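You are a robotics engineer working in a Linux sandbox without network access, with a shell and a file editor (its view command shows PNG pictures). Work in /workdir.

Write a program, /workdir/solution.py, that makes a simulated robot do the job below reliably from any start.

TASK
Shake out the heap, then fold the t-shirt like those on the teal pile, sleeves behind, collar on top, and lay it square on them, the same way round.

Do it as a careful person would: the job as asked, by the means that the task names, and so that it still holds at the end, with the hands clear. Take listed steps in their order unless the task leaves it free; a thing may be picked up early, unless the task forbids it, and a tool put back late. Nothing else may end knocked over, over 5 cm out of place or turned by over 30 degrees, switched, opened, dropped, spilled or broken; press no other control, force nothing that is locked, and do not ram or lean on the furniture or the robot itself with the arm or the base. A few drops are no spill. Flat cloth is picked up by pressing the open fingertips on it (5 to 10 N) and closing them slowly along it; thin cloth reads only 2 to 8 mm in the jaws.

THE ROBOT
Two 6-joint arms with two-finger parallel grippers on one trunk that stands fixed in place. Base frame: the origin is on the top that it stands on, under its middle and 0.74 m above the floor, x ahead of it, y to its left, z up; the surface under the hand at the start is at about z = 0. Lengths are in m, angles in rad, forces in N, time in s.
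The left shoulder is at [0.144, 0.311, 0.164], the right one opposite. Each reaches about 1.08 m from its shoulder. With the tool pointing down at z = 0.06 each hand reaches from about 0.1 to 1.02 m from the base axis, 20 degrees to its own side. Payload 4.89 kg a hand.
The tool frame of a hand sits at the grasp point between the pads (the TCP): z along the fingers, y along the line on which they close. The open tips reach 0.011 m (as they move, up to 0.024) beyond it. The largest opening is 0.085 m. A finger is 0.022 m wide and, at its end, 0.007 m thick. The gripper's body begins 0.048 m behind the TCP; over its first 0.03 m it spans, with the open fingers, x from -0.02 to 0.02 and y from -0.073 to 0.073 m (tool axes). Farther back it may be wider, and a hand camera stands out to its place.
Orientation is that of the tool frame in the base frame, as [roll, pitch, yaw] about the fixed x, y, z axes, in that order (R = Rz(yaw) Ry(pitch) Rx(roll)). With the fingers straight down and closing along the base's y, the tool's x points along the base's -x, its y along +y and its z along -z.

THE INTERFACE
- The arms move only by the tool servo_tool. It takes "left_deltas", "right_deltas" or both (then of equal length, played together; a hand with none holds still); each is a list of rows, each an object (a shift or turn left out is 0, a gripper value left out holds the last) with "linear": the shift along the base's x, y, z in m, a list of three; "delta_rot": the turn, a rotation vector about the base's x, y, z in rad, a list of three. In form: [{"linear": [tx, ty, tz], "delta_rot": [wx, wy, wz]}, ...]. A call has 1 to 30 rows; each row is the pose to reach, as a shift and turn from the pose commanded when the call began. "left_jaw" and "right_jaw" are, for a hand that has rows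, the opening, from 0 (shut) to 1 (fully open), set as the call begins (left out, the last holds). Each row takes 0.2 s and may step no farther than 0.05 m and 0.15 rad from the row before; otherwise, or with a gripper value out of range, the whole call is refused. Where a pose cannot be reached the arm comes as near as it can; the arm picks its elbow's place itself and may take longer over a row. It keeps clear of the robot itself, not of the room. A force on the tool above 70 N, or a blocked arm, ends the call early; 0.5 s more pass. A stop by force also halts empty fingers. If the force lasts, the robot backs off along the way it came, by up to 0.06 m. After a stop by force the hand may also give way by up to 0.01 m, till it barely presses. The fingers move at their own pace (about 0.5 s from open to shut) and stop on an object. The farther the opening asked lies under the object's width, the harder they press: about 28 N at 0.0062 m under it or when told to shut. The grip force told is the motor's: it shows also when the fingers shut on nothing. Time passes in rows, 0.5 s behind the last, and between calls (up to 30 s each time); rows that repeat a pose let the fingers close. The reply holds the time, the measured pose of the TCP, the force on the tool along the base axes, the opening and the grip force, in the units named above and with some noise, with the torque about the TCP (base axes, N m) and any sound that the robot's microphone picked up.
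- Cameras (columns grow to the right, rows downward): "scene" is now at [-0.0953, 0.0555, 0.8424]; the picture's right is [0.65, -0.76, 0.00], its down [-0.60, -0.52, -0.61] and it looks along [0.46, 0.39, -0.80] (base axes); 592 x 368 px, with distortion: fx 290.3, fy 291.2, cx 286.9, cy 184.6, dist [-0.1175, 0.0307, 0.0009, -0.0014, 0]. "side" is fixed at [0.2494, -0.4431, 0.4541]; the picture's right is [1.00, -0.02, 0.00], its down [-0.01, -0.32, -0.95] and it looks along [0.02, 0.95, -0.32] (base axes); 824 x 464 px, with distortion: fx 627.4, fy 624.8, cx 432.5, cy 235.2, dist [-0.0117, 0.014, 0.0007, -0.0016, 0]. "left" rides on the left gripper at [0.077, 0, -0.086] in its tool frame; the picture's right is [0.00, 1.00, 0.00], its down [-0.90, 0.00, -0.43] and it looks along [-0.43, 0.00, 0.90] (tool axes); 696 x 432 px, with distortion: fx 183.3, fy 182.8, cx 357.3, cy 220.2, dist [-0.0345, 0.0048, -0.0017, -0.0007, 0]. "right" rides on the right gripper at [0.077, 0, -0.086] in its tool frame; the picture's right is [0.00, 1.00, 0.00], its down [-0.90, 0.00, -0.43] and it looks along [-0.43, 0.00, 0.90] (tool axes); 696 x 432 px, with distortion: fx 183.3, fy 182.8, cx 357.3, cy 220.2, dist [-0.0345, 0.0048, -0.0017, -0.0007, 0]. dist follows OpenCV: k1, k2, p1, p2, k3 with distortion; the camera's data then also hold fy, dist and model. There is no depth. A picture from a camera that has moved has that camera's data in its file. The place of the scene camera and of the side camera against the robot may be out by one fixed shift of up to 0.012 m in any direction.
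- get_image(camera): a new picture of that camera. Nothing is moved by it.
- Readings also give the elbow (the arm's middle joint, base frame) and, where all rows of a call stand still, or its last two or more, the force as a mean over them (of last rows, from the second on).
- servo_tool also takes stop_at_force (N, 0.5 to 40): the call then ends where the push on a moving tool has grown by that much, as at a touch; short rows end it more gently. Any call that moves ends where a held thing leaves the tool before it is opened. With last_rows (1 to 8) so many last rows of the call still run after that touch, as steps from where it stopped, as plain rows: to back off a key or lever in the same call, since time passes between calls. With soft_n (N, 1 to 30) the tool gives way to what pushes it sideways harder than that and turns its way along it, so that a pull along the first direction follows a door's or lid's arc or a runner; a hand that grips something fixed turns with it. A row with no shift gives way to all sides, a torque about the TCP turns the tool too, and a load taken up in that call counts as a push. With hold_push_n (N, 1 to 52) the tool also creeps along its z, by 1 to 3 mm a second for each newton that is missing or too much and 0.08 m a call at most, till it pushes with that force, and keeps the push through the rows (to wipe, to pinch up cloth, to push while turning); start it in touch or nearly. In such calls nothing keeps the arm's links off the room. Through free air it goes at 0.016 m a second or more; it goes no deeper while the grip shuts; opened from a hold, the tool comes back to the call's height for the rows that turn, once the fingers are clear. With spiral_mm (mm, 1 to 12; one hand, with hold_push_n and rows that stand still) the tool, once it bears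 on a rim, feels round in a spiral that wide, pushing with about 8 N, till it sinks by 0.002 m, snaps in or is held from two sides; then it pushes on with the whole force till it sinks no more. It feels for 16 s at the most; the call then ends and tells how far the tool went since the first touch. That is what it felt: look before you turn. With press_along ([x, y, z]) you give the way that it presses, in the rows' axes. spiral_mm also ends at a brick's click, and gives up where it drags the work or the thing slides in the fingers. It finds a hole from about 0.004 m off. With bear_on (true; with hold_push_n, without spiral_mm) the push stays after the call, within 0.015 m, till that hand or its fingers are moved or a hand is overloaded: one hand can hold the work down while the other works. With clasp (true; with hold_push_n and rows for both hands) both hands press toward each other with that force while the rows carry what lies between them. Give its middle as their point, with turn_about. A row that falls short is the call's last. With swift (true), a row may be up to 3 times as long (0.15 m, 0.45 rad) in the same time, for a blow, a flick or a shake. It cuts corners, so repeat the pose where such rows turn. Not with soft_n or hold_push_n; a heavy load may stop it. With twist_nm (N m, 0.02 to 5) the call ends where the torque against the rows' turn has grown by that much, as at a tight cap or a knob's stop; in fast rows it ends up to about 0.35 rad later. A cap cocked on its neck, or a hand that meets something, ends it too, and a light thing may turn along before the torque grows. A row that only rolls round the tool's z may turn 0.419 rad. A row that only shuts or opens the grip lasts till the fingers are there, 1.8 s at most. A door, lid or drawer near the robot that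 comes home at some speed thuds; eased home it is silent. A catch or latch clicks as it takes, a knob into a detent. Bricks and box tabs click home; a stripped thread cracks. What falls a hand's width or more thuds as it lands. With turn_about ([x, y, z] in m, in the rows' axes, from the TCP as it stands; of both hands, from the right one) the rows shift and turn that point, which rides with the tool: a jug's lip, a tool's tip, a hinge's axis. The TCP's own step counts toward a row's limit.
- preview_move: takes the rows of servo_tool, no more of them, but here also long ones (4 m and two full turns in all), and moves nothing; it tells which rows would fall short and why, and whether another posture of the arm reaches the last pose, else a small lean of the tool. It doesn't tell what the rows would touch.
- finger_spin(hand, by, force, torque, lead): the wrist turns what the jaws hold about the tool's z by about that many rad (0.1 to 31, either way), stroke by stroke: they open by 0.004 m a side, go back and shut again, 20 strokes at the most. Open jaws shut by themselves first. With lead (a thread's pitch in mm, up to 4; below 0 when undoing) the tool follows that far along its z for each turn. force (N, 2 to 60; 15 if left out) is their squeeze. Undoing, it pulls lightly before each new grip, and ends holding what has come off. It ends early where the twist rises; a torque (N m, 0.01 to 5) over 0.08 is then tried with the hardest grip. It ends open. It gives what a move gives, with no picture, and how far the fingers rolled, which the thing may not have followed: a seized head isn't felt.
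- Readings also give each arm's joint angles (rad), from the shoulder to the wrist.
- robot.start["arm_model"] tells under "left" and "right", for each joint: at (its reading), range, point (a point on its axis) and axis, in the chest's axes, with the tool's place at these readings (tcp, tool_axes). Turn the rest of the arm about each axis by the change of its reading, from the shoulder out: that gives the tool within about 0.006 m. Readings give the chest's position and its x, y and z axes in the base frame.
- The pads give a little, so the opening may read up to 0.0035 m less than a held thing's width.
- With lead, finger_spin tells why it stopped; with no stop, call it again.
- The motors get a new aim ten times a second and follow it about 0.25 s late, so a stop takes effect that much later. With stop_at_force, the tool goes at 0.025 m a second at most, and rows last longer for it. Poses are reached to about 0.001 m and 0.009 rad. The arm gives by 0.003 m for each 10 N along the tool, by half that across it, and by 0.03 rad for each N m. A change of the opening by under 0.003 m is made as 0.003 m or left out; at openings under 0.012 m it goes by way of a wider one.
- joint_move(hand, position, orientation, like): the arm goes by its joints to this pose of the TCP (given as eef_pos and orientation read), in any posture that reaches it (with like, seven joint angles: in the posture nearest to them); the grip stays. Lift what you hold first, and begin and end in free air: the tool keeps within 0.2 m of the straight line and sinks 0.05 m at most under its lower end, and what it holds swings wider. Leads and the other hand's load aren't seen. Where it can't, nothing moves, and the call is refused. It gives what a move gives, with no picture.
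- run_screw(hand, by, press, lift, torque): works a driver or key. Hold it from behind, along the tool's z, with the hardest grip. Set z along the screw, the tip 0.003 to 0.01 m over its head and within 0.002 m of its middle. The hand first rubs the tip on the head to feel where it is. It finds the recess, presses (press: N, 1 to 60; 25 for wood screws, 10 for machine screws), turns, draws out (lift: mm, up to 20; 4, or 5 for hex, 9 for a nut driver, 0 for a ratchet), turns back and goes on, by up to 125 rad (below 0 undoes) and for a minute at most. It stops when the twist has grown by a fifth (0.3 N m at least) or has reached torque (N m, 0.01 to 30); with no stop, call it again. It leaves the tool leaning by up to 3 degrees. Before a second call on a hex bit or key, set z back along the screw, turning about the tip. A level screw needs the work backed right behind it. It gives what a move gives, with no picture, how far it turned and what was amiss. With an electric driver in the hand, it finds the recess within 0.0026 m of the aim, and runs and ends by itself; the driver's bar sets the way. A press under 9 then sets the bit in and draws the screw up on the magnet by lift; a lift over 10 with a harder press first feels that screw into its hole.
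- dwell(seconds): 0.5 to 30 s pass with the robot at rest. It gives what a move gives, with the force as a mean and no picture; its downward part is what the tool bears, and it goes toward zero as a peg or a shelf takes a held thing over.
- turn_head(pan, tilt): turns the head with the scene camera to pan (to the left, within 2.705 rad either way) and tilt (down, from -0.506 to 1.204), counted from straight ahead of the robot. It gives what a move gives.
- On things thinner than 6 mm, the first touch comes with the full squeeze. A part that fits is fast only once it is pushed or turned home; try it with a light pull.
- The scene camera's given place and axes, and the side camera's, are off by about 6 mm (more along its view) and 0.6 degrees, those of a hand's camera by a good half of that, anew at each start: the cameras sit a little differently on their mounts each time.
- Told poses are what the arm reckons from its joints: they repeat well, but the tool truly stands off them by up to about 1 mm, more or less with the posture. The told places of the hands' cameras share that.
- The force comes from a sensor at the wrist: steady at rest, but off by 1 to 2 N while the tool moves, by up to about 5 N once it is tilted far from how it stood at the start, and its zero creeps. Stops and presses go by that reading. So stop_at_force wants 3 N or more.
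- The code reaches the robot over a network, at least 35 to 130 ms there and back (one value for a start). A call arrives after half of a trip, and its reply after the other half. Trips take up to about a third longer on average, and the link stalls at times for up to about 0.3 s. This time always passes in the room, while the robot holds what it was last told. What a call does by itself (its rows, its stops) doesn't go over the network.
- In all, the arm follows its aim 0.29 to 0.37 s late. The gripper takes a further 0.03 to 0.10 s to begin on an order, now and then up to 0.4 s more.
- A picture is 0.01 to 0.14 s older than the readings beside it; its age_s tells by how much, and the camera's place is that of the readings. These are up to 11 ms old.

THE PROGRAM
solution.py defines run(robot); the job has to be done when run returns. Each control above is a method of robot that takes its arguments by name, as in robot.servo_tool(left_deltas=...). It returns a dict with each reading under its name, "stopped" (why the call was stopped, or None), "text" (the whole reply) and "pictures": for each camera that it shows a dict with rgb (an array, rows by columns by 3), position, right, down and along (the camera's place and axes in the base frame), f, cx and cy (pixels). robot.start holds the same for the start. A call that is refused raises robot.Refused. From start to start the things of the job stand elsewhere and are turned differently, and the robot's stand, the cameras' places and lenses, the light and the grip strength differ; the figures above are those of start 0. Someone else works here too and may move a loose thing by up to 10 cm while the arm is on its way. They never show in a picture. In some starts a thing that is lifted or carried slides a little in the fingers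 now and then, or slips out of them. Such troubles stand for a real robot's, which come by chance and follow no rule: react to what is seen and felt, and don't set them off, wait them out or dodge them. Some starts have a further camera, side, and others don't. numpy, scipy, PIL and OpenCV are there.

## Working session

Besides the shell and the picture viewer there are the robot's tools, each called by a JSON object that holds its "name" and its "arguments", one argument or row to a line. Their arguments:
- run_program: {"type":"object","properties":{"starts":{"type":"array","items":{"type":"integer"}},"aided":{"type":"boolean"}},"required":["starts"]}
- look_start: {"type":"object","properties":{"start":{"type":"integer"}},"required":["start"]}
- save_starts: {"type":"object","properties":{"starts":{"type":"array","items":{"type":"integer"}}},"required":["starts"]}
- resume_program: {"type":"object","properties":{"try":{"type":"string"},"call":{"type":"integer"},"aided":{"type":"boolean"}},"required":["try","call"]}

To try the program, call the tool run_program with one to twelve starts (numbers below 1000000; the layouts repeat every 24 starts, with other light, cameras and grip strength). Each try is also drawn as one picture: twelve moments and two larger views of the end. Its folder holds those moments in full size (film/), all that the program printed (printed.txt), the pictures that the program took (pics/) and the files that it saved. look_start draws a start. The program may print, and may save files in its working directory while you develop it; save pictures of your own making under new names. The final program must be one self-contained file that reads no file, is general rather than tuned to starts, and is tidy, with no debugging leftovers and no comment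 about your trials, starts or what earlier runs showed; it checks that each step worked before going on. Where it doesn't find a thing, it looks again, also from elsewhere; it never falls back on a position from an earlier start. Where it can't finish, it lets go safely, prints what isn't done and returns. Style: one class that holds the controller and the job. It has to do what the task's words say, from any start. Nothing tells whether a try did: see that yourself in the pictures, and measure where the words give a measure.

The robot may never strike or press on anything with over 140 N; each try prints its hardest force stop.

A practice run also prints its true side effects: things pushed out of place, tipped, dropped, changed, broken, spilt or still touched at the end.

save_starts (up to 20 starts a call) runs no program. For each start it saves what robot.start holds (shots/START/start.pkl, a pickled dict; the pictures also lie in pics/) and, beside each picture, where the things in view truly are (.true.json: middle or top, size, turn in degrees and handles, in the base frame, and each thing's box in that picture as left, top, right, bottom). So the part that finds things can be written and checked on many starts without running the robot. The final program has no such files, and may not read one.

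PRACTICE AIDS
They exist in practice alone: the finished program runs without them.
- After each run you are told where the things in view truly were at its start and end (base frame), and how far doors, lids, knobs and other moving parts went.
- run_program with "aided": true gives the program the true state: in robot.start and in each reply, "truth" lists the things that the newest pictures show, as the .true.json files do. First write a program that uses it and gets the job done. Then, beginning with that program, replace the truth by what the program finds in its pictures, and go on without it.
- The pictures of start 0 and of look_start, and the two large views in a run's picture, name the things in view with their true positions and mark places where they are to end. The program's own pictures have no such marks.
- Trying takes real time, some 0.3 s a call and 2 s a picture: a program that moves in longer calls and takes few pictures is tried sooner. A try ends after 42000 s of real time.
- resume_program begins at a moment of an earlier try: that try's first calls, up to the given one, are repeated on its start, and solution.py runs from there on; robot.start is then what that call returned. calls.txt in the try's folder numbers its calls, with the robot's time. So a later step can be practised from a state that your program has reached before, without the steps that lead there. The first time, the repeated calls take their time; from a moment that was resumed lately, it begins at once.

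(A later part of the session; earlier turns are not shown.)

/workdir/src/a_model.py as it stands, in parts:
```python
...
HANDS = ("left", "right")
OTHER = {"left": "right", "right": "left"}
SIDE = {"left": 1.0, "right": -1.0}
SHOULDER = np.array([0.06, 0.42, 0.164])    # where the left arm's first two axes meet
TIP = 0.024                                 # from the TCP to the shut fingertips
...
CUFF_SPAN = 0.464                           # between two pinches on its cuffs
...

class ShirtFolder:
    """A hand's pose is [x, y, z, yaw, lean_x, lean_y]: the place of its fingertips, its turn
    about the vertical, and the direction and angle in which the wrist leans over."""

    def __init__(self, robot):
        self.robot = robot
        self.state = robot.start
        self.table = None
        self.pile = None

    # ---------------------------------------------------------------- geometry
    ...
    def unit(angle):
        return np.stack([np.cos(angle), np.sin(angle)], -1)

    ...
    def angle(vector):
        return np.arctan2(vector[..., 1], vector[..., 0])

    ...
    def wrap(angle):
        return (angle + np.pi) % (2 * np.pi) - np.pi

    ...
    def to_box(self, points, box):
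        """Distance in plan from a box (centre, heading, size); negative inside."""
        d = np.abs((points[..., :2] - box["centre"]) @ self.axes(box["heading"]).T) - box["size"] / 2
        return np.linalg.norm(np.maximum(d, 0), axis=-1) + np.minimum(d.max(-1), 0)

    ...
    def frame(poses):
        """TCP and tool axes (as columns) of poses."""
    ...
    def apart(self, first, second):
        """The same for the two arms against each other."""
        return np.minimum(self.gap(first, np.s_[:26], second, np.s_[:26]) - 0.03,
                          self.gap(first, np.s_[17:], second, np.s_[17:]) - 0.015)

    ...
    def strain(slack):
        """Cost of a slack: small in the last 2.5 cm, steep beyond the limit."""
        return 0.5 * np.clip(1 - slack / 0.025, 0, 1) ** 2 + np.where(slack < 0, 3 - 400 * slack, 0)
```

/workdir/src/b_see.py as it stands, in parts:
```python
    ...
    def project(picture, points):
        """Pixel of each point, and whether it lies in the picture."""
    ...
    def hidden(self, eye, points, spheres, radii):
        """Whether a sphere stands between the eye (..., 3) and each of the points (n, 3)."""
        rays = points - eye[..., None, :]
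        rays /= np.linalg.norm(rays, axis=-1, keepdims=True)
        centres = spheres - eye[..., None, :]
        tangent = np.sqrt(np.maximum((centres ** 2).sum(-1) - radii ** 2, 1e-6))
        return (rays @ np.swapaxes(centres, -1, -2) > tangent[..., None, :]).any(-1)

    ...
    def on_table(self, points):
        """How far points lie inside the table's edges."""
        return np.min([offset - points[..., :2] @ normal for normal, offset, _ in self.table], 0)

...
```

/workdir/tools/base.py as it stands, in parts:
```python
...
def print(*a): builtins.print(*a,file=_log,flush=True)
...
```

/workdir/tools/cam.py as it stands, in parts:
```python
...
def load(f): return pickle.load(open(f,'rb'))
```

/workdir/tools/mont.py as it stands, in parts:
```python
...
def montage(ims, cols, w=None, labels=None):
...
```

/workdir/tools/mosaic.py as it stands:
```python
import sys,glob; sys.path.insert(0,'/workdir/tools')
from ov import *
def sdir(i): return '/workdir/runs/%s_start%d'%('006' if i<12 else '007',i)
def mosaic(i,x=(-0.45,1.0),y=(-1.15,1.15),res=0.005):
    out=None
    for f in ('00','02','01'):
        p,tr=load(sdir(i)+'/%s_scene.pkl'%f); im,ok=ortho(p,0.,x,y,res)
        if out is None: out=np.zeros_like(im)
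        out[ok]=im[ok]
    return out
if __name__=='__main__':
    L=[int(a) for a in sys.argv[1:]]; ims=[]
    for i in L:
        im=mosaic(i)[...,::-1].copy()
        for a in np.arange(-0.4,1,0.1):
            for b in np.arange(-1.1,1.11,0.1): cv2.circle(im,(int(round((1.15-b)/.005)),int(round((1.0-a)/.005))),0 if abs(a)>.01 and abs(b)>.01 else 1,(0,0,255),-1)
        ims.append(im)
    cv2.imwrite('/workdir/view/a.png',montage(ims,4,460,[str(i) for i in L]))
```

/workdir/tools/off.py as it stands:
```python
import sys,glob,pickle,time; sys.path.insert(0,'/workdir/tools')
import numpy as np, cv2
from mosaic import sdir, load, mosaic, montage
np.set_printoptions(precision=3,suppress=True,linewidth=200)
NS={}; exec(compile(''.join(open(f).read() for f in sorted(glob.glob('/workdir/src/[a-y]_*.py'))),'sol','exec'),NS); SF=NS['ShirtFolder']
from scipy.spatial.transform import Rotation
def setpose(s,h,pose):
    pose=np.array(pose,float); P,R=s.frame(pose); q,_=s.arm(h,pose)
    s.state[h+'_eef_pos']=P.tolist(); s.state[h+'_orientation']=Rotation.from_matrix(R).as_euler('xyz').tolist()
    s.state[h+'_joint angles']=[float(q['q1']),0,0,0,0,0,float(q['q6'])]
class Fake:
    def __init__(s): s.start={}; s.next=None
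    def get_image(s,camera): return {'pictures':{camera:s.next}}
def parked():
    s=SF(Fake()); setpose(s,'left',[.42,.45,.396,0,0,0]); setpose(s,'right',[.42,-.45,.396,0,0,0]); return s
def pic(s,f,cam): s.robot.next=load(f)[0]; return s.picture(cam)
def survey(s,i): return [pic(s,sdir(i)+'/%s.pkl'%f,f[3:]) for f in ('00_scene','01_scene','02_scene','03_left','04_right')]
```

```bash
cd /workdir; cat > src/c_move.py <<'E'

    # ---------------------------------------------------------------- moving

    def call(self, name, **arguments):
        reply = getattr(self.robot, name)(**arguments)
        if "left_eef_pos" in reply:
            self.state = reply
        return reply

    def play(self, paths, jaws=None, step=0.045, turn=0.125, **options):
        """Moves the hands through their waypoints together and checks that they arrived."""
        paths = {hand: np.vstack([self.pose(hand), path]) for hand, path in paths.items()}
        moves = np.diff(list(paths.values()), axis=1)
        counts = np.maximum(np.linalg.norm(moves[..., :3], axis=-1) / step, np.linalg.norm(moves[..., 3:], axis=-1) / turn)
        counts = np.maximum(np.ceil(counts.max(0)), 1).astype(int)
        rows = {hand: np.vstack([np.linspace(a, b, n + 1)[1:] for a, b, n in zip(path, path[1:], counts)])
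                for hand, path in paths.items()}
        for part in np.array_split(np.arange(counts.sum()), -(-counts.sum() // 30)):
            arguments = {hand + "_jaw": jaw for hand, jaw in (jaws or {}).items()}
            for hand in rows:
                (tcp, rot), (tcps, rots) = self.frame(self.pose(hand)), self.frame(rows[hand][part])
                turns = Rotation.from_matrix(rots @ rot.T).as_rotvec()
                arguments[hand + "_deltas"] = [{"linear": shift.tolist(), "delta_rot": w.tolist()}
                                               for shift, w in zip(tcps - tcp, turns)]
            stopped = self.call("servo_tool", **arguments, **options)["stopped"]
            if stopped:
                raise RuntimeError("a move was stopped: " + stopped)
            for hand in rows:
                error = self.pose(hand) - rows[hand][part[-1]]
                if np.linalg.norm(error[:3]) > 0.015 or np.linalg.norm(error[3:]) > 0.1:
                    raise RuntimeError(f"the {hand} hand fell short of its goal")

    @staticmethod
    def duration(a, b):
        return np.maximum(np.linalg.norm((b - a)[..., :3], axis=-1) / 0.45, np.linalg.norm((b - a)[..., 3:], axis=-1) / 1.5)

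    def travel(self, goals, jaws=None):
        """Takes the empty hands to their goals, by a way round if the straight one is not clear."""
        random = np.random.default_rng(0)
        ways, spheres, costs = {}, {}, {}
        for hand in HANDS:
            start = self.pose(hand)
            goal = goals.get(hand, start)
            vias = np.linspace(start, goal, 4) + np.zeros((90, 1, 1))
            noise = random.normal(size=(90, 1, 6)) + 0.4 * random.normal(size=(90, 2, 6))
            vias[1:, 1:3] += (noise * np.linspace(0.2, 1.3, 90)[:, None, None] * [0.1, 0.15, 0.1, 0.2, 0.2, 0.2])[1:]
            vias[1:, 1:3, 2] = np.maximum(vias[1:, 1:3, 2], 0.12)
            way = np.concatenate([np.linspace(vias[:, k], vias[:, k + 1], 5, axis=1)[:, 1:] for k in range(3)], 1)
            slack, spheres[hand] = self.slack(hand, way)
            ways[hand] = way
            costs[hand] = self.strain(slack[:, :-1] + 0.005).sum(1) + self.duration(vias[:, :-1], vias[:, 1:]).sum(1)
        left, right = (np.r_[0, np.argsort(costs[hand])[:24]] for hand in HANDS)
        between = self.apart(spheres["left"][left, None, :-1], spheres["right"][None, right, :-1])
        total = costs["left"][left, None] + costs["right"][right] + self.strain(between + 0.005).sum(-1)
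        total[0, 0] -= 1
        i, j = np.unravel_index(total.argmin(), total.shape)
        corners = np.s_[-1:] if i == j == 0 else np.s_[3::4]
        self.play({"left": ways["left"][left[i], corners], "right": ways["right"][right[j], corners]},
                  jaws, step=0.09, turn=0.28, swift=True)

    def ring(self, radii, count):
        """The origin and points on circles round it."""
        return np.vstack([[0, 0]] + [r * self.unit(np.arange(count) * 2 * np.pi / count) for r in radii])

    def lens(self, hand):
        """A hand's camera in the axes of its tool."""
        picture, start = self.robot.start["pictures"][hand], self.robot.start
        rot = Rotation.from_euler("xyz", start[hand + "_orientation"]).as_matrix()
        axes = {key: np.asarray(picture[key]) @ rot for key in ("right", "down", "along")}
        return dict(picture, position=(np.asarray(picture["position"]) - start[hand + "_eef_pos"]) @ rot, **axes)

    def look(self, centre, points, height, central=0.3):
        """Brings a hand camera over a place, with the points in plain sight; gives the hand."""
        points = np.c_[points, np.zeros(len(points))]
        best = (np.inf, None, None)
        for hand in HANDS:
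            lens, other = self.lens(hand), OTHER[hand]
            views = np.array([[*(centre + shift), z, yaw, *lean] for shift in self.ring((0.06, 0.13), 6)
                              for z in (height, height + 0.08) for yaw in np.arange(-4, 4.1, 0.5)
                              for lean in self.ring((0.35,), 6)])
            eyes = views[:, :3].copy()
            rots = self.frame(views)[1]
            views[:, :3] += rots @ ([0, 0, TIP] - lens["position"])
            slack, spheres = self.slack(hand, views)
            inside = self.project(lens, (points - self.frame(views)[0][:, None]) @ rots)[2]
            cost = (self.strain(slack) + 30 * (~inside).mean(1) + 0.25 * self.duration(self.pose(hand), views)
                    + central * (((eyes[:, :2] - centre) / 0.06) ** 2).sum(1) + 3 * (eyes[:, 2] - height))
            keep = np.argsort(cost)[:700]
            cost[keep] += 30 * self.hidden(eyes[keep], points, *self.screens(hand, views[keep], True)).mean(1)
            keep = keep[np.argsort(cost[keep])[:15]]
            now = self.pose(other)
            rests = np.array([now] + [[x, SIDE[other] * y, z, yaw, 0, 0] for x in (0.05, 0.2, 0.35, 0.5)
                                      for y in (0.0, 0.2, 0.35, 0.5, 0.65, 0.8) for z in (0.17, 0.4)
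                                      for yaw in (now[3], np.clip(now[3], -1.5, 1.5))])
            rest_slack, rest_spheres = self.slack(other, rests)
            screens, radii = self.screens(other, rests, False)
            total = (cost[keep, None] + self.strain(rest_slack) + 0.25 * self.duration(now, rests)
                     + self.strain(self.apart(spheres[keep, None], rest_spheres[None]) - 0.02)
                     + 30 * self.hidden(eyes[keep, None], points, screens[None], radii).mean(-1))
            i, j = np.unravel_index(total.argmin(), total.shape)
            if total[i, j] < best[0]:
                best = (total[i, j], hand, {hand: views[keep[i]], other: rests[j]})
        self.travel(best[2], {best[1]: 1.0})
        return best[1]

    def holding(self, hand):
        return self.state[hand + "_grip_width"] > 0.001

    def pinch(self, poses, inward):
        """Presses the open fingertips on the cloth and shuts them by steps; a miss is tried farther in."""
        poses = {hand: pose.copy() for hand, pose in poses.items()}
        self.travel({hand: pose + [0, 0, 0.11, 0, 0, 0] for hand, pose in poses.items()}, dict.fromkeys(poses, 0.7))
        for _ in range(3):
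            self.play({hand: [pose + [0, 0, 0.03, 0, 0, 0], pose] for hand, pose in poses.items()})
            for jaw in (0.5, 0.33, 0.17):
                self.call("servo_tool", hold_push_n=7.0, press_along=[0, 0, -1],
                          **{hand + "_deltas": [{}] for hand in poses}, **{hand + "_jaw": jaw for hand in poses})
            self.shut(poses)
            poses = {hand: pose + np.r_[0.006 * inward[hand], 0, 0, 0, 0]
                     for hand, pose in poses.items() if not self.holding(hand)}
            if not poses:
                return
            self.play({hand: [pose + [0, 0, 0.04, 0, 0, 0]] * 3 for hand, pose in poses.items()}, dict.fromkeys(poses, 0.7))
        raise RuntimeError("the fingers did not catch the cloth")

    def shut(self, hands):
        rows = [{"linear": [0, 0, -0.0002 * k]} for k in (1, 2, 3)]
        self.call("servo_tool", **{hand + "_deltas": rows for hand in hands}, **{hand + "_jaw": 0.0 for hand in hands})

    def carry(self, paths, first, last, **options):
        """Plays a stretch of the paths with cloth in the hands."""
        self.play({hand: path[first:last] for hand, path in paths.items()}, **options)
        if not all(self.holding(hand) for hand in paths):
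            raise RuntimeError("the cloth slipped out of the fingers")

    def release(self, paths, jaw=0.35):
        """Opens the fingers and leaves by the last two waypoints."""
        self.play({hand: path[[-3, -3, -3, -2, -1]] for hand, path in paths.items()}, dict.fromkeys(paths, jaw), step=0.035)
E
cat > src/d_plan.py <<'E'

    # ---------------------------------------------------------------- planning two-handed strokes

    def stroke(self, hand, tips, grips, turn=0.0, flip=0.0, normal=0.0, slide=0.04):
        """The ways in which a hand can pinch at the first of the tips and let go at the last.

        A grip is (outward heading, lean there, roll, lean at the end, cost); the fingers close square
        to its heading. Where the cloth is turned over about a line with the given normal, flip runs
        from 0 to 1, and the hand spins and leans so that the pinched corner turns over with it."""
        turn, flip = (np.broadcast_to(x, len(tips))[:, None] for x in (turn, flip))
        ways, costs, acrosses = [], [], []
        for outward, first, roll, last, cost in grips:
            slant = self.wrap(outward - normal)
            mirrored = outward + flip[-1, 0] * (np.pi - 2 * slant)
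            lean = ((1 - flip) * (first * self.unit(outward + turn[:, 0]) + roll * self.unit(outward + np.pi / 2 + turn[:, 0]))
                    + flip * last * self.unit(mirrored + turn[:, 0]))
            way = np.hstack([tips, outward + turn - 2 * slant * flip, lean])
            way[:, :2] -= 0.01 * flip * np.sin(slant) * self.unit(normal + np.pi / 2 + turn[:, 0])
            away = self.unit(mirrored + turn[-1, 0])
            way = np.vstack([way, way[-1] + np.r_[slide * away, 0.012, 0, 0, 0], way[-1] + np.r_[slide * away, 0.11, 0, 0, 0]])
            azimuth = self.angle(tips[0, :2] - SHOULDER[:2] * [1, SIDE[hand]]) + 0.3 * SIDE[hand]
            for spin in np.pi * np.arange(-4, 5):
                if abs(way[[0, -1], 3] + spin - azimuth).max() < 3.5:
                    ways.append(way + [0, 0, 0, spin, 0, 0])
                    costs.append(cost + 0.03 * abs(way[0, 3] + spin - azimuth))
                    acrosses.append(self.axes(outward))
        ways, acrosses = np.array(ways), np.array(acrosses)
        leans = self.ring((0.2, 0.42, 0.68, 0.95), 8)
        poses = np.repeat(ways[:, :, None], len(leans), 2)
        poses[..., 4:] += leans
        at_pinch = np.array([(tilt, roll) for tilt in np.linspace(-0.625, 0.625, 11) for roll in (-0.2, 0, 0.2)])
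        poses[:, 0, :, 4:] = at_pinch @ acrosses
        poses[:, 0, :, 2] += 0.011 * abs(at_pinch[:, 0]) + 0.03 * abs(at_pinch[:, 1])
        offsets = poses[..., 4:] - ways[:, :, None, 4:]
        firm = np.r_[2.0, [0.3] * (len(tips) - 2), 2.5, 0.3, 0.1]
        slack, spheres = self.slack(hand, poses)
        cost = self.strain(slack) + firm[:, None] * (offsets ** 2).sum(-1)
        cost[:, 0] += np.array(costs)[:, None] + 6 * (offsets[:, 0] @ acrosses[:, 1, :, None])[..., 0] ** 2
        return {"poses": poses, "spheres": spheres, "offsets": offsets, "cost": cost}

    @staticmethod
    def cheapest(stroke, cost):
        """The cheapest smooth run of leans for each way of a stroke: its costs and its choices."""
        offsets = stroke["offsets"]
        total, trail = cost[:, 0], []
        for i in range(1, cost.shape[1]):
            change = ((offsets[:, i, :, None] - offsets[:, i - 1, None]) ** 2).sum(-1)
            options = total[:, None] + (10 if i == cost.shape[1] - 2 else 1.5) * change
            trail.append(options.argmin(-1))
            total = options.min(-1) + cost[:, i]
        chosen = [total.argmin(-1)]
        for back in reversed(trail):
            chosen.append(back[np.arange(len(back)), chosen[-1]])
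        return total.min(-1), np.array(chosen[::-1]).T

    def solve(self, strokes):
        """The best pair of paths for the strokes of both hands, and its cost."""
        def pick(hand, key, way, chosen):
            return strokes[hand][key][way, np.arange(chosen.shape[1]), chosen[way]]

        alone = {hand: self.cheapest(stroke, stroke["cost"]) for hand, stroke in strokes.items()}
        least = sum(totals.min() for totals, _ in alone.values())
        best = (np.inf, None)
        for rank in (0, 1):
            for hand in HANDS:
                other, (totals, chosen) = OTHER[hand], alone[hand]
                way = np.argsort(totals)[min(rank, len(totals) - 1)]
                clash = self.strain(self.apart(strokes[other]["spheres"], pick(hand, "spheres", way, chosen)[:, None]))
                answers, answer = self.cheapest(strokes[other], strokes[other]["cost"] + clash)
                if totals[way] + answers.min() < best[0]:
                    best = (totals[way] + answers.min(), {hand: pick(hand, "poses", way, chosen),
                                                          other: pick(other, "poses", answers.argmin(), answer)})
                if best[0] < least + 0.7 or least > 40:
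                    return best
        return best

    def either_way(self, points, plan):
        """The better plan of the two ways in which the hands can share two points."""
        line = (points[0] - points[1]) / np.linalg.norm(points[0] - points[1])
        shares = [share for share, sign in (((0, 1), 1), ((1, 0), -1)) if sign * line[1] > -0.55]
        return min((plan(dict(zip(HANDS, share))) for share in shares), key=lambda found: found[0])

    def corner_grips(self, normal, sideways, kind):
        """Grips on a corner between the edges with these two outward headings."""
        slant = self.wrap(sideways - normal)
        first, last, costs = GRIPS[kind]
        roll = 0.2 * np.sign(slant) * (kind == "packet")
        return [(normal + k * slant / 2, first, roll * (1 - k), last, costs[k]) for k in range(3) if costs[k] < 9]

    def route(self, points, body, lift, end, heading, half, lay):
        """Lifts two points toward the body of the cloth, carries them and lays them at an end.

        Gives for each point its tips and its side of the heading, and the turn, and the cost
        of the hanging cloth coming near the robot."""
        line = points[0] - points[1]
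        side = np.sign(line @ self.unit(heading[0] + np.pi / 2))
        turn = self.wrap(heading[1] - self.angle(side * line) + np.pi / 2)
        up = np.array([[*(points.mean(0) + s * body), z, 0, np.linalg.norm(line) / 2] for s, z in lift])
        down = np.array([[*(end + s * self.unit(heading[1])), z, turn, half] for s, z in lay])
        count = int(np.ceil(np.linalg.norm((down[0] - up[-1]) / [0.14, 0.14, 0.14, 0.5, 0.1])))
        way = np.vstack([up, np.linspace(up[-1], down[0], max(count, 2) + 1)[1:-1], down])
        across = way[:, 4:] * self.unit(self.angle(line) + way[:, 3])
        tips = [np.c_[way[:, :2] + sign * across, way[:, 2]] for sign in (1, -1)]
        curtain = way[None, :, :2] + np.linspace(-1.2, 1.2, 7)[:, None, None] * across
        near = np.min([np.linalg.norm(curtain - at, axis=-1) - r for at, r in FOOTINGS], (0, 1))
        return tips, way[:, 3], 20 * np.maximum(0.03 - near, 0).sum()

    def plan_cuffs(self, cuffs, end, heading, side):
        """Takes the cuffs, spreads them and lays the shirt with its hem trailing; side is the left hand's."""
        points = np.array([point for point, _ in cuffs])

        def plan(share):
            line = points[share["left"]] - points[share["right"]]
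            tips, turn, cost = self.route(points, np.zeros(2), [(0, 0.008), (0, 0.15), (0, 0.3)], end,
                                          (self.angle(side * line) - np.pi / 2, heading), CUFF_SPAN / 2, LAY_BY_CUFFS)
            found = self.solve({hand: self.stroke(hand, tips[k], [(cuffs[k][1] + a, 0, 0, 0, 0.2 * abs(a)) for a in (-0.8, 0, 0.8, 1.57)],
                                                  turn, slide=0.0) for hand, k in share.items()})
            return found[0] + cost + 0.5 * turn[-1] ** 2, found[1]
        return self.either_way(points, plan)

    def plan_hem(self, points, body, place, flip):
        """Takes the hem's corners and lays the shirt out at a place (middle, heading of its hem)."""
        centre, heading = place
        normal = self.angle(-body)

        def plan(share):
            tips, turn, cost = self.route(points, body, [(0, 0.008), (0.05, 0.16), (0.11, 0.33), (0.15, 0.49)],
                                          centre + 0.2 * self.unit(heading), (normal + np.pi * flip, heading),
                                          np.linalg.norm(points[0] - points[1]) / 2, LAY_BY_HEM)
            progress = flip * np.r_[0, 0.2, 0.35, np.full(len(turn) - 3 - len(LAY_BY_HEM), 0.5), np.linspace(0.5, 1, len(LAY_BY_HEM))]
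            found = self.solve({hand: self.stroke(hand, tips[k], self.corner_grips(
                normal, self.angle(points[k] - points[1 - k]), "hem" if flip else "plain"), turn, progress, normal)
                for hand, k in share.items()})
            return found[0] + cost + 0.5 * turn[-1] ** 2, found[1]
        return self.either_way(points, plan)

    def plan_fold(self, points, targets, normal, grips, heights):
        """Carries two points over in arcs to their targets."""
        sweep = np.linspace(0, np.pi, 7)
        progress = (1 - np.cos(sweep)) / 2

        def plan(share):
            strokes = {}
            for hand, k in share.items():
                rise = 0.38 * np.linalg.norm(targets[k] - points[k]) * np.sin(sweep) + 0.008 + (heights[k] - 0.008) * sweep / np.pi
                tips = np.c_[points[k] + progress[:, None] * (targets[k] - points[k]), rise]
                strokes[hand] = self.stroke(hand, tips, grips[k], 0.0, sweep / np.pi, normal)
            return self.solve(strokes)
        return self.either_way(points, plan)

    def plan_side(self, sleeve, corner, middle, heading, sign):
        """Folds a side and its sleeve over the back, along a line that leaves the pile's width."""
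        normal = heading + sign * np.pi / 2
        points, out = np.array([sleeve, corner]), self.unit(normal)
        beyond = (points - middle) @ out - (self.pile["size"][1] / 2 - 0.002)
        targets = points - (2 * beyond - SIDE_SLACK)[:, None] * out
        first, last, _ = GRIPS["sleeve"]
        grips = [[(normal + a, first, 0, last, 0.6 * abs(a)) for a in (-0.7, 0, 0.7)], self.corner_grips(normal, heading, "side")]
        return self.plan_fold(points, targets, normal, grips, (0.025, 0.02))

    def plan_halve(self, points, targets, heading):
        """Folds the collar end of the strip over onto its hem."""
        grips = [self.corner_grips(heading + np.pi, self.angle(points[k] - points[1 - k]), "collar") for k in (0, 1)]
        return self.plan_fold(points, targets, heading + np.pi, grips, (0.03, 0.03))

    def plan_stack(self, points, heading, end, length):
        """Takes the packet by its collar end, hangs it over the pile and lays it down there."""
        top = self.pile["top"]
        lift = [(0, 0.012), (0.25 * length, 0.5 * length), (0.7 * length, 0.9 * length), (0.9 * length, length + top + 0.05)]
        lay = [(s * length, top + 0.025 + z * length) for s, z in LAY_PACKET]

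        def plan(share):
            tips, turn, cost = self.route(points, -self.unit(heading), lift, end, (heading, self.pile["heading"]),
                                          np.linalg.norm(points[0] - points[1]) / 2, lay)
            found = self.solve({hand: self.stroke(hand, tips[k], self.corner_grips(
                heading, self.angle(points[k] - points[1 - k]), "packet"), turn, slide=0.015) for hand, k in share.items()})
            return found[0] + cost + 0.2 * turn[-1] ** 2, found[1]
        return self.either_way(points, plan)

    # ---------------------------------------------------------------- choosing places on the table

    def crowding(self, points, margin):
        """How far points (..., n, 2) are from having a free margin of table round them."""
        free = np.min([np.linalg.norm(points - at, axis=-1) - r for at, r in FOOTINGS]
                      + [self.to_box(points, self.pile), self.on_table(points)], 0)
        return np.maximum(margin - free, 0)

    def awkward(self, pairs):
        """A rough cost for the two hands to be at pairs of points (..., n, 2, 2)."""
        reach = np.linalg.norm(pairs[..., None, :] - SHOULDER[:2] * [[1, 1], [1, -1]], axis=-1)
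        cost = (np.maximum(0.33 - reach, 0) / 0.1) ** 2 + (np.maximum(reach - 0.8, 0) / 0.12) ** 2
        line = pairs[..., 0, :] - pairs[..., 1, :]
        slant = line[..., 1] / np.linalg.norm(line, axis=-1)
        straight = cost[..., 0, 0] + cost[..., 1, 1] + 6 * np.maximum(-slant, 0)
        return np.minimum(straight, cost[..., 0, 1] + cost[..., 1, 0] + 6 * np.maximum(slant, 0)).sum(-1)

    def best_place(self, rough, exact, count):
        """The best of all places (x, y, heading): sifted by a rough cost, decided by the exact one."""
        places = np.stack(np.meshgrid(np.arange(0.1, 0.8, 0.02), np.arange(-0.7, 0.7, 0.02),
                                      np.arange(-np.pi, np.pi, np.pi / 24)), -1).reshape(-1, 3)
        places = places[self.crowding(places[:, :2], 0.1) == 0]
        costs = np.concatenate([rough(part[:, None, :2], part[:, 2]) for part in np.array_split(places, 20)])
        found = []
        for _ in range(count):
            k = costs.argmin()
            found.append((costs[k] + exact(places[k, :2], places[k, 2]), len(found), places[k].copy()))
            offset = np.c_[places[:, :2] - places[k, :2], 0.2 * self.wrap(places[:, 2] - places[k, 2])]
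            costs[np.linalg.norm(offset, axis=1) < 0.055] = np.inf
        cost, _, place = min(found)
        self.costs = sorted(found)
        return place[:2], place[2]

    def folding_place(self):
        """Where to lay the shirt out so that it lies clear and every fold is within reach."""
        both = np.array([[1, 1], [1, -1]])
        body = np.vstack([np.array([s, w]) * both for s, w in ((0.22, 0.16), (0.22, 0.05), (0.1, 0.16), (-0.16, 0.16), (-0.22, 0.06))])
        sleeves = np.vstack([np.array([s, w]) * both for s, w in ((-0.11, 0.26), (-0.04, 0.22))])
        hem, cuff, shoulder, collar = (np.array(point) * both for point in ((0.2, 0.14), (-0.1, 0.23), (-0.18, 0.073), (0.19, 0.073)))
        pairs = np.array([hem, hem * [-1.4, 1], [cuff[0], hem[0]], [cuff[1], hem[1]], shoulder, collar])

        def rough(centres, headings):
            axes = self.axes(headings)
            return (300 * self.crowding(centres + body @ axes, 0.025).max(-1) + 100 * self.crowding(centres + sleeves @ axes, 0.02).max(-1)
                    + 0.5 * self.awkward(centres[:, None] + pairs @ axes[:, None]) + 0.7 * self.wrap(headings - self.pile["heading"]) ** 2)

        def exact(centre, heading):
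            hems, cuffs, shoulders, collars = (centre + points @ self.axes(heading) for points in (hem, cuff, shoulder, collar))
            parts = [self.plan_hem(hems - 0.34 * self.unit(heading), self.unit(heading), (centre, heading), 1),
                     self.plan_side(cuffs[0], hems[0], centre, heading, 1), self.plan_side(cuffs[1], hems[1], centre, heading, -1),
                     self.plan_halve(shoulders, collars, heading),
                     self.plan_stack(collars, heading, self.pile["centre"] + 0.08 * self.unit(self.pile["heading"]), 0.19)]
            self.parts.append((centre, heading, [round(float(p[0]), 1) for p in parts]))
            return sum(cost for cost, _ in parts)
        self.parts = []
        return self.best_place(rough, exact, 8)

    def spreading_place(self, cuffs, place):
        """Where to lay the shirt first, face up, so that its hem can be taken: plan and hem's middle."""
        both = np.array([[1, 1], [1, -1]])
        body = np.vstack([np.array([s, w]) * both for s, w in ((-0.17, 0.16), (-0.17, 0.05), (-0.03, 0.16))])
        top = np.vstack([np.array([s, w]) * both for s, w in ((0.14, 0.23), (0.14, 0.08), (0.06, 0.2))])
        hem = np.array([-0.14, 0.14]) * both
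        pairs = np.array([hem, np.array([0.15, 0.23]) * both, np.array([-0.19, 0.23]) * both])
        side = np.sign(np.cos(place[1]))

        def rough(centres, headings):
            axes = self.axes(headings)
            return (300 * self.crowding(centres + body @ axes, 0.03).max(-1) + 40 * self.crowding(centres + top @ axes, 0.02).max(-1)
                    + 0.5 * self.awkward(centres[:, None] + pairs @ axes[:, None]) + 1.5 * self.wrap(headings - place[1]) ** 2)

        def plan(centre, heading):
            return self.plan_cuffs(cuffs, centre + 0.15 * self.unit(heading), heading, side)

        def exact(centre, heading):
            parts = [plan(centre, heading), self.plan_hem(centre + hem @ self.axes(heading), self.unit(heading), place, 1)]
            self.parts.append((centre, heading, [round(float(p[0]), 1) for p in parts]))
            return sum(cost for cost, _ in parts)
        self.parts = []
        centre, heading = self.best_place(rough, exact, 6)
        return plan(centre, heading), (centre, heading)
E
python3 - <<'E'
s=open('/workdir/src/a_model.py').read()
s=s.replace('''

class ShirtFolder''','''FOOTINGS = (((0.06, 0.42), 0.075), ((0.06, -0.42), 0.075), ((0.0, 0.0), 0.06))  # the robot on the table
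SIDE_SLACK = np.array([0.012, 0.008])       # cloth that the bend takes up at the sleeve and at the hem

# Ways down for hanging cloth, as (distance before the end, height); the packet's in its own lengths.
LAY_BY_CUFFS = ((-0.34, 0.40), (-0.34, 0.29), (-0.22, 0.17), (-0.11, 0.105), (0, 0.04))
LAY_BY_HEM = ((-0.47, 0.49), (-0.47, 0.43), (-0.33, 0.27), (-0.235, 0.185), (-0.14, 0.10), (-0.04, 0.03), (0, 0.014))
LAY_PACKET = ((-1.0, 1.15), (-1.0, 0.88), (-0.72, 0.68), (-0.42, 0.44), (-0.17, 0.2), (0, 0))

# Lean at the pinch and at the end, and the costs of closing along the fold, aslant and square to it.
GRIPS = {"hem": (0.4, 0.8, (0, 0, 0)), "plain": (0, 0, (0.5, 0, 0)), "sleeve": (0.3, 0.8, None),
         "side": (0.3, 0.8, (0, 0.3, 9)), "collar": (0.5, 1.0, (0, 0, 0)), "packet": (0.2, 0, (0, 0, 0))}


class ShirtFolder''')
open('/workdir/src/a_model.py','w').write(s)
E
cat > /tmp/t.py <<'E'
from off import *
L=pickle.load(open('/workdir/tools/layouts.pkl','rb'))
for i in map(int,sys.argv[1:]):
    s=parked(); s.table=L[i]['table']; s.pile=L[i]['pile']; t=time.time()
    place=s.folding_place(); b=[p for p in s.parts if np.allclose(p[0],place[0]) and p[1]==place[1]][0]
    print(i,'%.1fs'%(time.time()-t),place[0],'%.0f'%np.degrees(place[1]),'tot %.1f'%s.costs[0][0],b[2],'rough %.1f'%(s.costs[0][0]-sum(b[2])),'rank',s.costs[0][1],end=' | ')
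    c=L[i]['cuffs']; a=s.angle(c[1]-c[0]); cuffs=[(c[0],a+2.62),(c[1],a)]; t=time.time()
    (cost,paths),p1=s.spreading_place(cuffs,place); b=[p for p in s.parts if np.allclose(p[0],p1[0]) and p[1]==p1[1]][0]
    print('%.1fs'%(time.time()-t),p1[0],'%.0f'%np.degrees(p1[1]),b[2],'rough %.1f'%(s.costs[0][0]-sum(b[2])),'rank',s.costs[0][1],flush=True)
E
tools/py /tmp/t.py 20 7 3 5
```

```text
20 3.7s [0.38 0.02] -60 tot 6.3 [1.4, 0.1, 0.5, 2.0, 2.0] rough 0.3 rank 5 | 2.4s [0.42 0.06] -60 [3.9, 1.4] rough 0.0 rank 0
7 3.7s [0.28 0.1 ] 22 tot 16.3 [4.0, 2.2, 1.4, 0.7, 8.0] rough 0.0 rank 1 | 2.2s [0.36 0.  ] 30 [3.5, 3.7] rough 0.2 rank 4
3 3.3s [ 0.34 -0.12] 157 tot 8.3 [1.5, 2.1, 0.9, 2.2, 1.1] rough 0.5 rank 0 | 2.2s [0.3 0.5] -180 [1.9, 2.2] rough 0.4 rank 2
5 3.5s [ 0.5  -0.26] -165 tot 6.4 [1.0, 1.1, 1.7, 1.1, 0.7] rough 0.8 rank 0 | 2.0s [ 0.42 -0.32] -165 [0.8, 1.0] rough 0.0 rank 5
```

```bash
cd /workdir; python3 - <<'E'
s=open('/workdir/src/d_plan.py').read()
s=s.replace("+ 1.5 * self.wrap(headings - place[1]) ** 2)","+ 1.5 * self.wrap(headings - place[1]) ** 2\n                    + 8 * ((centres[:, 0] - place[0]) ** 2).sum(-1))")
open('/workdir/src/d_plan.py','w').write(s)
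E
cat > tools/plans.py <<'E'
from off import *
L=pickle.load(open('/workdir/tools/layouts.pkl','rb'))
for i in map(int,sys.argv[1:]):
    s=parked(); s.table=L[i]['table']; s.pile=L[i]['pile']; t=time.time()
    place=s.folding_place(); b=[p for p in s.parts if np.allclose(p[0],place[0]) and p[1]==place[1]][0]
    o='%d %s %.0f tot %.1f %s rough %.1f rank %d | '%(i,place[0],np.degrees(place[1]),s.costs[0][0],b[2],s.costs[0][0]-sum(b[2]),s.costs[0][1])
    c=L[i]['cuffs']; a=s.angle(c[1]-c[0]); cuffs=[(c[0],a+2.62),(c[1],a)]
    (cost,paths),p1=s.spreading_place(cuffs,place); b=[p for p in s.parts if np.allclose(p[0],p1[0]) and p[1]==p1[1]][0]
    print(o,p1[0],'%.0f'%np.degrees(p1[1]),b[2],'rough %.1f'%(s.costs[0][0]-sum(b[2])),'rank',s.costs[0][1],'%.0fs'%(time.time()-t),flush=True)
    im=mosaic(i,(-0.3,0.9),(-0.8,0.8),0.004)[...,::-1].copy(); f=lambda P:np.round(np.c_[(0.8-P[:,1])/0.004,(0.9-P[:,0])/0.004]).astype('i4')
    half=np.array([(0.22,0.157),(-0.04,0.157),(-0.03,0.215),(-0.11,0.26),(-0.22,0.05)]); T=np.vstack([half,half[::-1]*[1,-1]])
    cv2.polylines(im,[f(place[0]+T@s.axes(place[1]))],True,(0,0,255),1)
    half=np.array([(-0.16,0.157),(0.07,0.157),(0.15,0.25)]); T=np.vstack([half,half[::-1]*[1,-1]])
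    cv2.polylines(im,[f(p1[0]+T@s.axes(p1[1]))],True,(0,255,255),1)
    cv2.imwrite('/tmp/plan%d.png'%i,im)
E
cat > tools/allplans.sh <<'E'
export OMP_NUM_THREADS=1 OPENBLAS_NUM_THREADS=1
cd /workdir; tools/py tools/plans.py $(seq 0 11) > /tmp/p0 & tools/py tools/plans.py $(seq 12 23) > /tmp/p1; wait; cat /tmp/p0 /tmp/p1
tools/py -c "
from off import *
cv2.imwrite('/workdir/view/a.png',montage([cv2.imread('/tmp/plan%d.png'%i) for i in range(24)],6,320,[str(i) for i in range(24)]))"
E
bash tools/allplans.sh
```

```text
0 [0.32 0.1 ] 22 tot 11.6 [1.9, 1.8, 1.2, 0.5, 5.9] rough 0.3 rank 3 |  [0.36 0.06] 37 [2.0, 1.4] rough 0.3 rank 3 5s
1 [0.32 0.1 ] 22 tot 9.0 [1.8, 1.8, 1.2, 0.6, 3.4] rough 0.2 rank 3 |  [0.36 0.06] 37 [1.8, 1.3] rough 0.3 rank 2 5s
2 [0.38 0.1 ] 22 tot 8.2 [1.1, 1.5, 1.1, 0.5, 3.7] rough 0.3 rank 2 |  [0.38 0.06] 37 [0.7, 0.7] rough 0.2 rank 2 5s
3 [ 0.34 -0.12] 157 tot 8.3 [1.5, 2.1, 0.9, 2.2, 1.1] rough 0.5 rank 0 |  [ 0.38 -0.28] -180 [1.0, 1.3] rough 1.4 rank 1 5s
4 [ 0.34 -0.08] -23 tot 9.0 [1.3, 1.1, 1.4, 0.4, 4.6] rough 0.2 rank 5 |  [0.4 0. ] -30 [3.7, 1.3] rough 0.1 rank 0 5s
5 [ 0.5  -0.26] -165 tot 6.4 [1.0, 1.1, 1.7, 1.1, 0.7] rough 0.8 rank 0 |  [ 0.5  -0.28] -150 [0.6, 1.0] rough 0.1 rank 3 6s
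6 [0.32 0.1 ] 22 tot 10.2 [1.9, 1.8, 1.2, 0.6, 4.5] rough 0.2 rank 2 |  [0.36 0.06] 37 [2.3, 1.3] rough 0.3 rank 3 6s
7 [0.28 0.1 ] 22 tot 16.3 [4.0, 2.2, 1.4, 0.7, 8.0] rough 0.0 rank 1 |  [0.3  0.04] 30 [1.5, 3.8] rough 0.6 rank 5 5s
8 [0.32 0.1 ] 22 tot 10.2 [2.1, 1.8, 1.2, 0.6, 4.2] rough 0.3 rank 2 |  [0.34 0.  ] 37 [2.4, 1.9] rough 0.3 rank 3 5s
9 [ 0.32 -0.18] 150 tot 11.3 [2.1, 2.5, 0.9, 2.1, 2.3] rough 1.4 rank 0 |  [ 0.34 -0.24] -165 [1.5, 2.1] rough 1.7 rank 2 6s
10 [ 0.4  -0.02] -0 tot 4.8 [0.7, 0.3, 0.4, 0.4, 2.8] rough 0.2 rank 5 |  [0.5 0. ] -0 [1.0, 0.4] rough 0.1 rank 0 6s
11 [0.38 0.08] 15 tot 4.6 [1.0, 0.8, 0.7, 0.7, 1.1] rough 0.3 rank 5 |  [0.4  0.04] 30 [1.0, 0.6] rough 0.2 rank 2 5s
12 [0.34 0.14] 30 tot 6.6 [0.4, 2.8, 1.2, 0.7, 1.4] rough 0.1 rank 2 |  [0.38 0.04] 37 [0.6, 0.5] rough 0.2 rank 0 5s
13 [ 0.34 -0.14] 150 tot 9.1 [2.5, 1.3, 0.7, 2.5, 1.3] rough 0.8 rank 0 |  [ 0.38 -0.28] -180 [1.4, 2.6] rough 1.5 rank 0 5s
14 [0.32 0.1 ] 22 tot 14.5 [2.0, 1.8, 1.2, 0.5, 8.6] rough 0.4 rank 3 |  [0.36 0.06] 37 [2.2, 1.5] rough 0.3 rank 2 5s
15 [ 0.52 -0.24] -165 tot 5.2 [0.9, 0.7, 1.2, 0.8, 0.5] rough 1.1 rank 0 |  [ 0.44 -0.28] -158 [0.4, 0.8] rough 0.2 rank 2 6s
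16 [ 0.34 -0.18] 150 tot 11.3 [2.0, 2.0, 1.2, 2.4, 2.4] rough 1.3 rank 1 |  [ 0.38 -0.28] -180 [2.5, 1.9] rough 1.5 rank 0 6s
17 [0.38 0.1 ] 22 tot 7.8 [0.9, 1.5, 1.1, 0.5, 3.6] rough 0.2 rank 3 |  [0.38 0.06] 37 [0.7, 0.4] rough 0.3 rank 3 6s
18 [0.34 0.04] 15 tot 10.3 [1.9, 1.2, 0.8, 0.7, 5.2] rough 0.5 rank 7 |  [ 0.36 -0.02] 30 [0.9, 1.5] rough 0.3 rank 4 5s
19 [0.32 0.06] 15 tot 12.7 [2.4, 1.9, 1.2, 0.8, 6.1] rough 0.3 rank 5 |  [0.36 0.04] 30 [1.9, 1.9] rough 0.4 rank 1 5s
20 [0.38 0.02] -60 tot 6.3 [1.4, 0.1, 0.5, 2.0, 2.0] rough 0.3 rank 5 |  [0.38 0.02] -45 [3.1, 1.4] rough 0.1 rank 4 6s
21 [ 0.32 -0.14] 157 tot 10.8 [1.8, 2.5, 1.4, 2.2, 1.9] rough 1.0 rank 0 |  [ 0.36 -0.22] -172 [1.6, 1.7] rough 1.5 rank 2 5s
22 [ 0.34 -0.14] 150 tot 9.1 [2.6, 1.3, 0.7, 2.6, 1.3] rough 0.6 rank 0 |  [ 0.4  -0.24] -180 [2.4, 2.7] rough 1.3 rank 1 5s
23 [ 0.34 -0.22] 150 tot 13.5 [1.9, 3.6, 1.3, 2.1, 2.1] rough 2.5 rank 0 |  [ 0.38 -0.26] -172 [1.3, 1.9] rough 1.2 rank 0 6s
```

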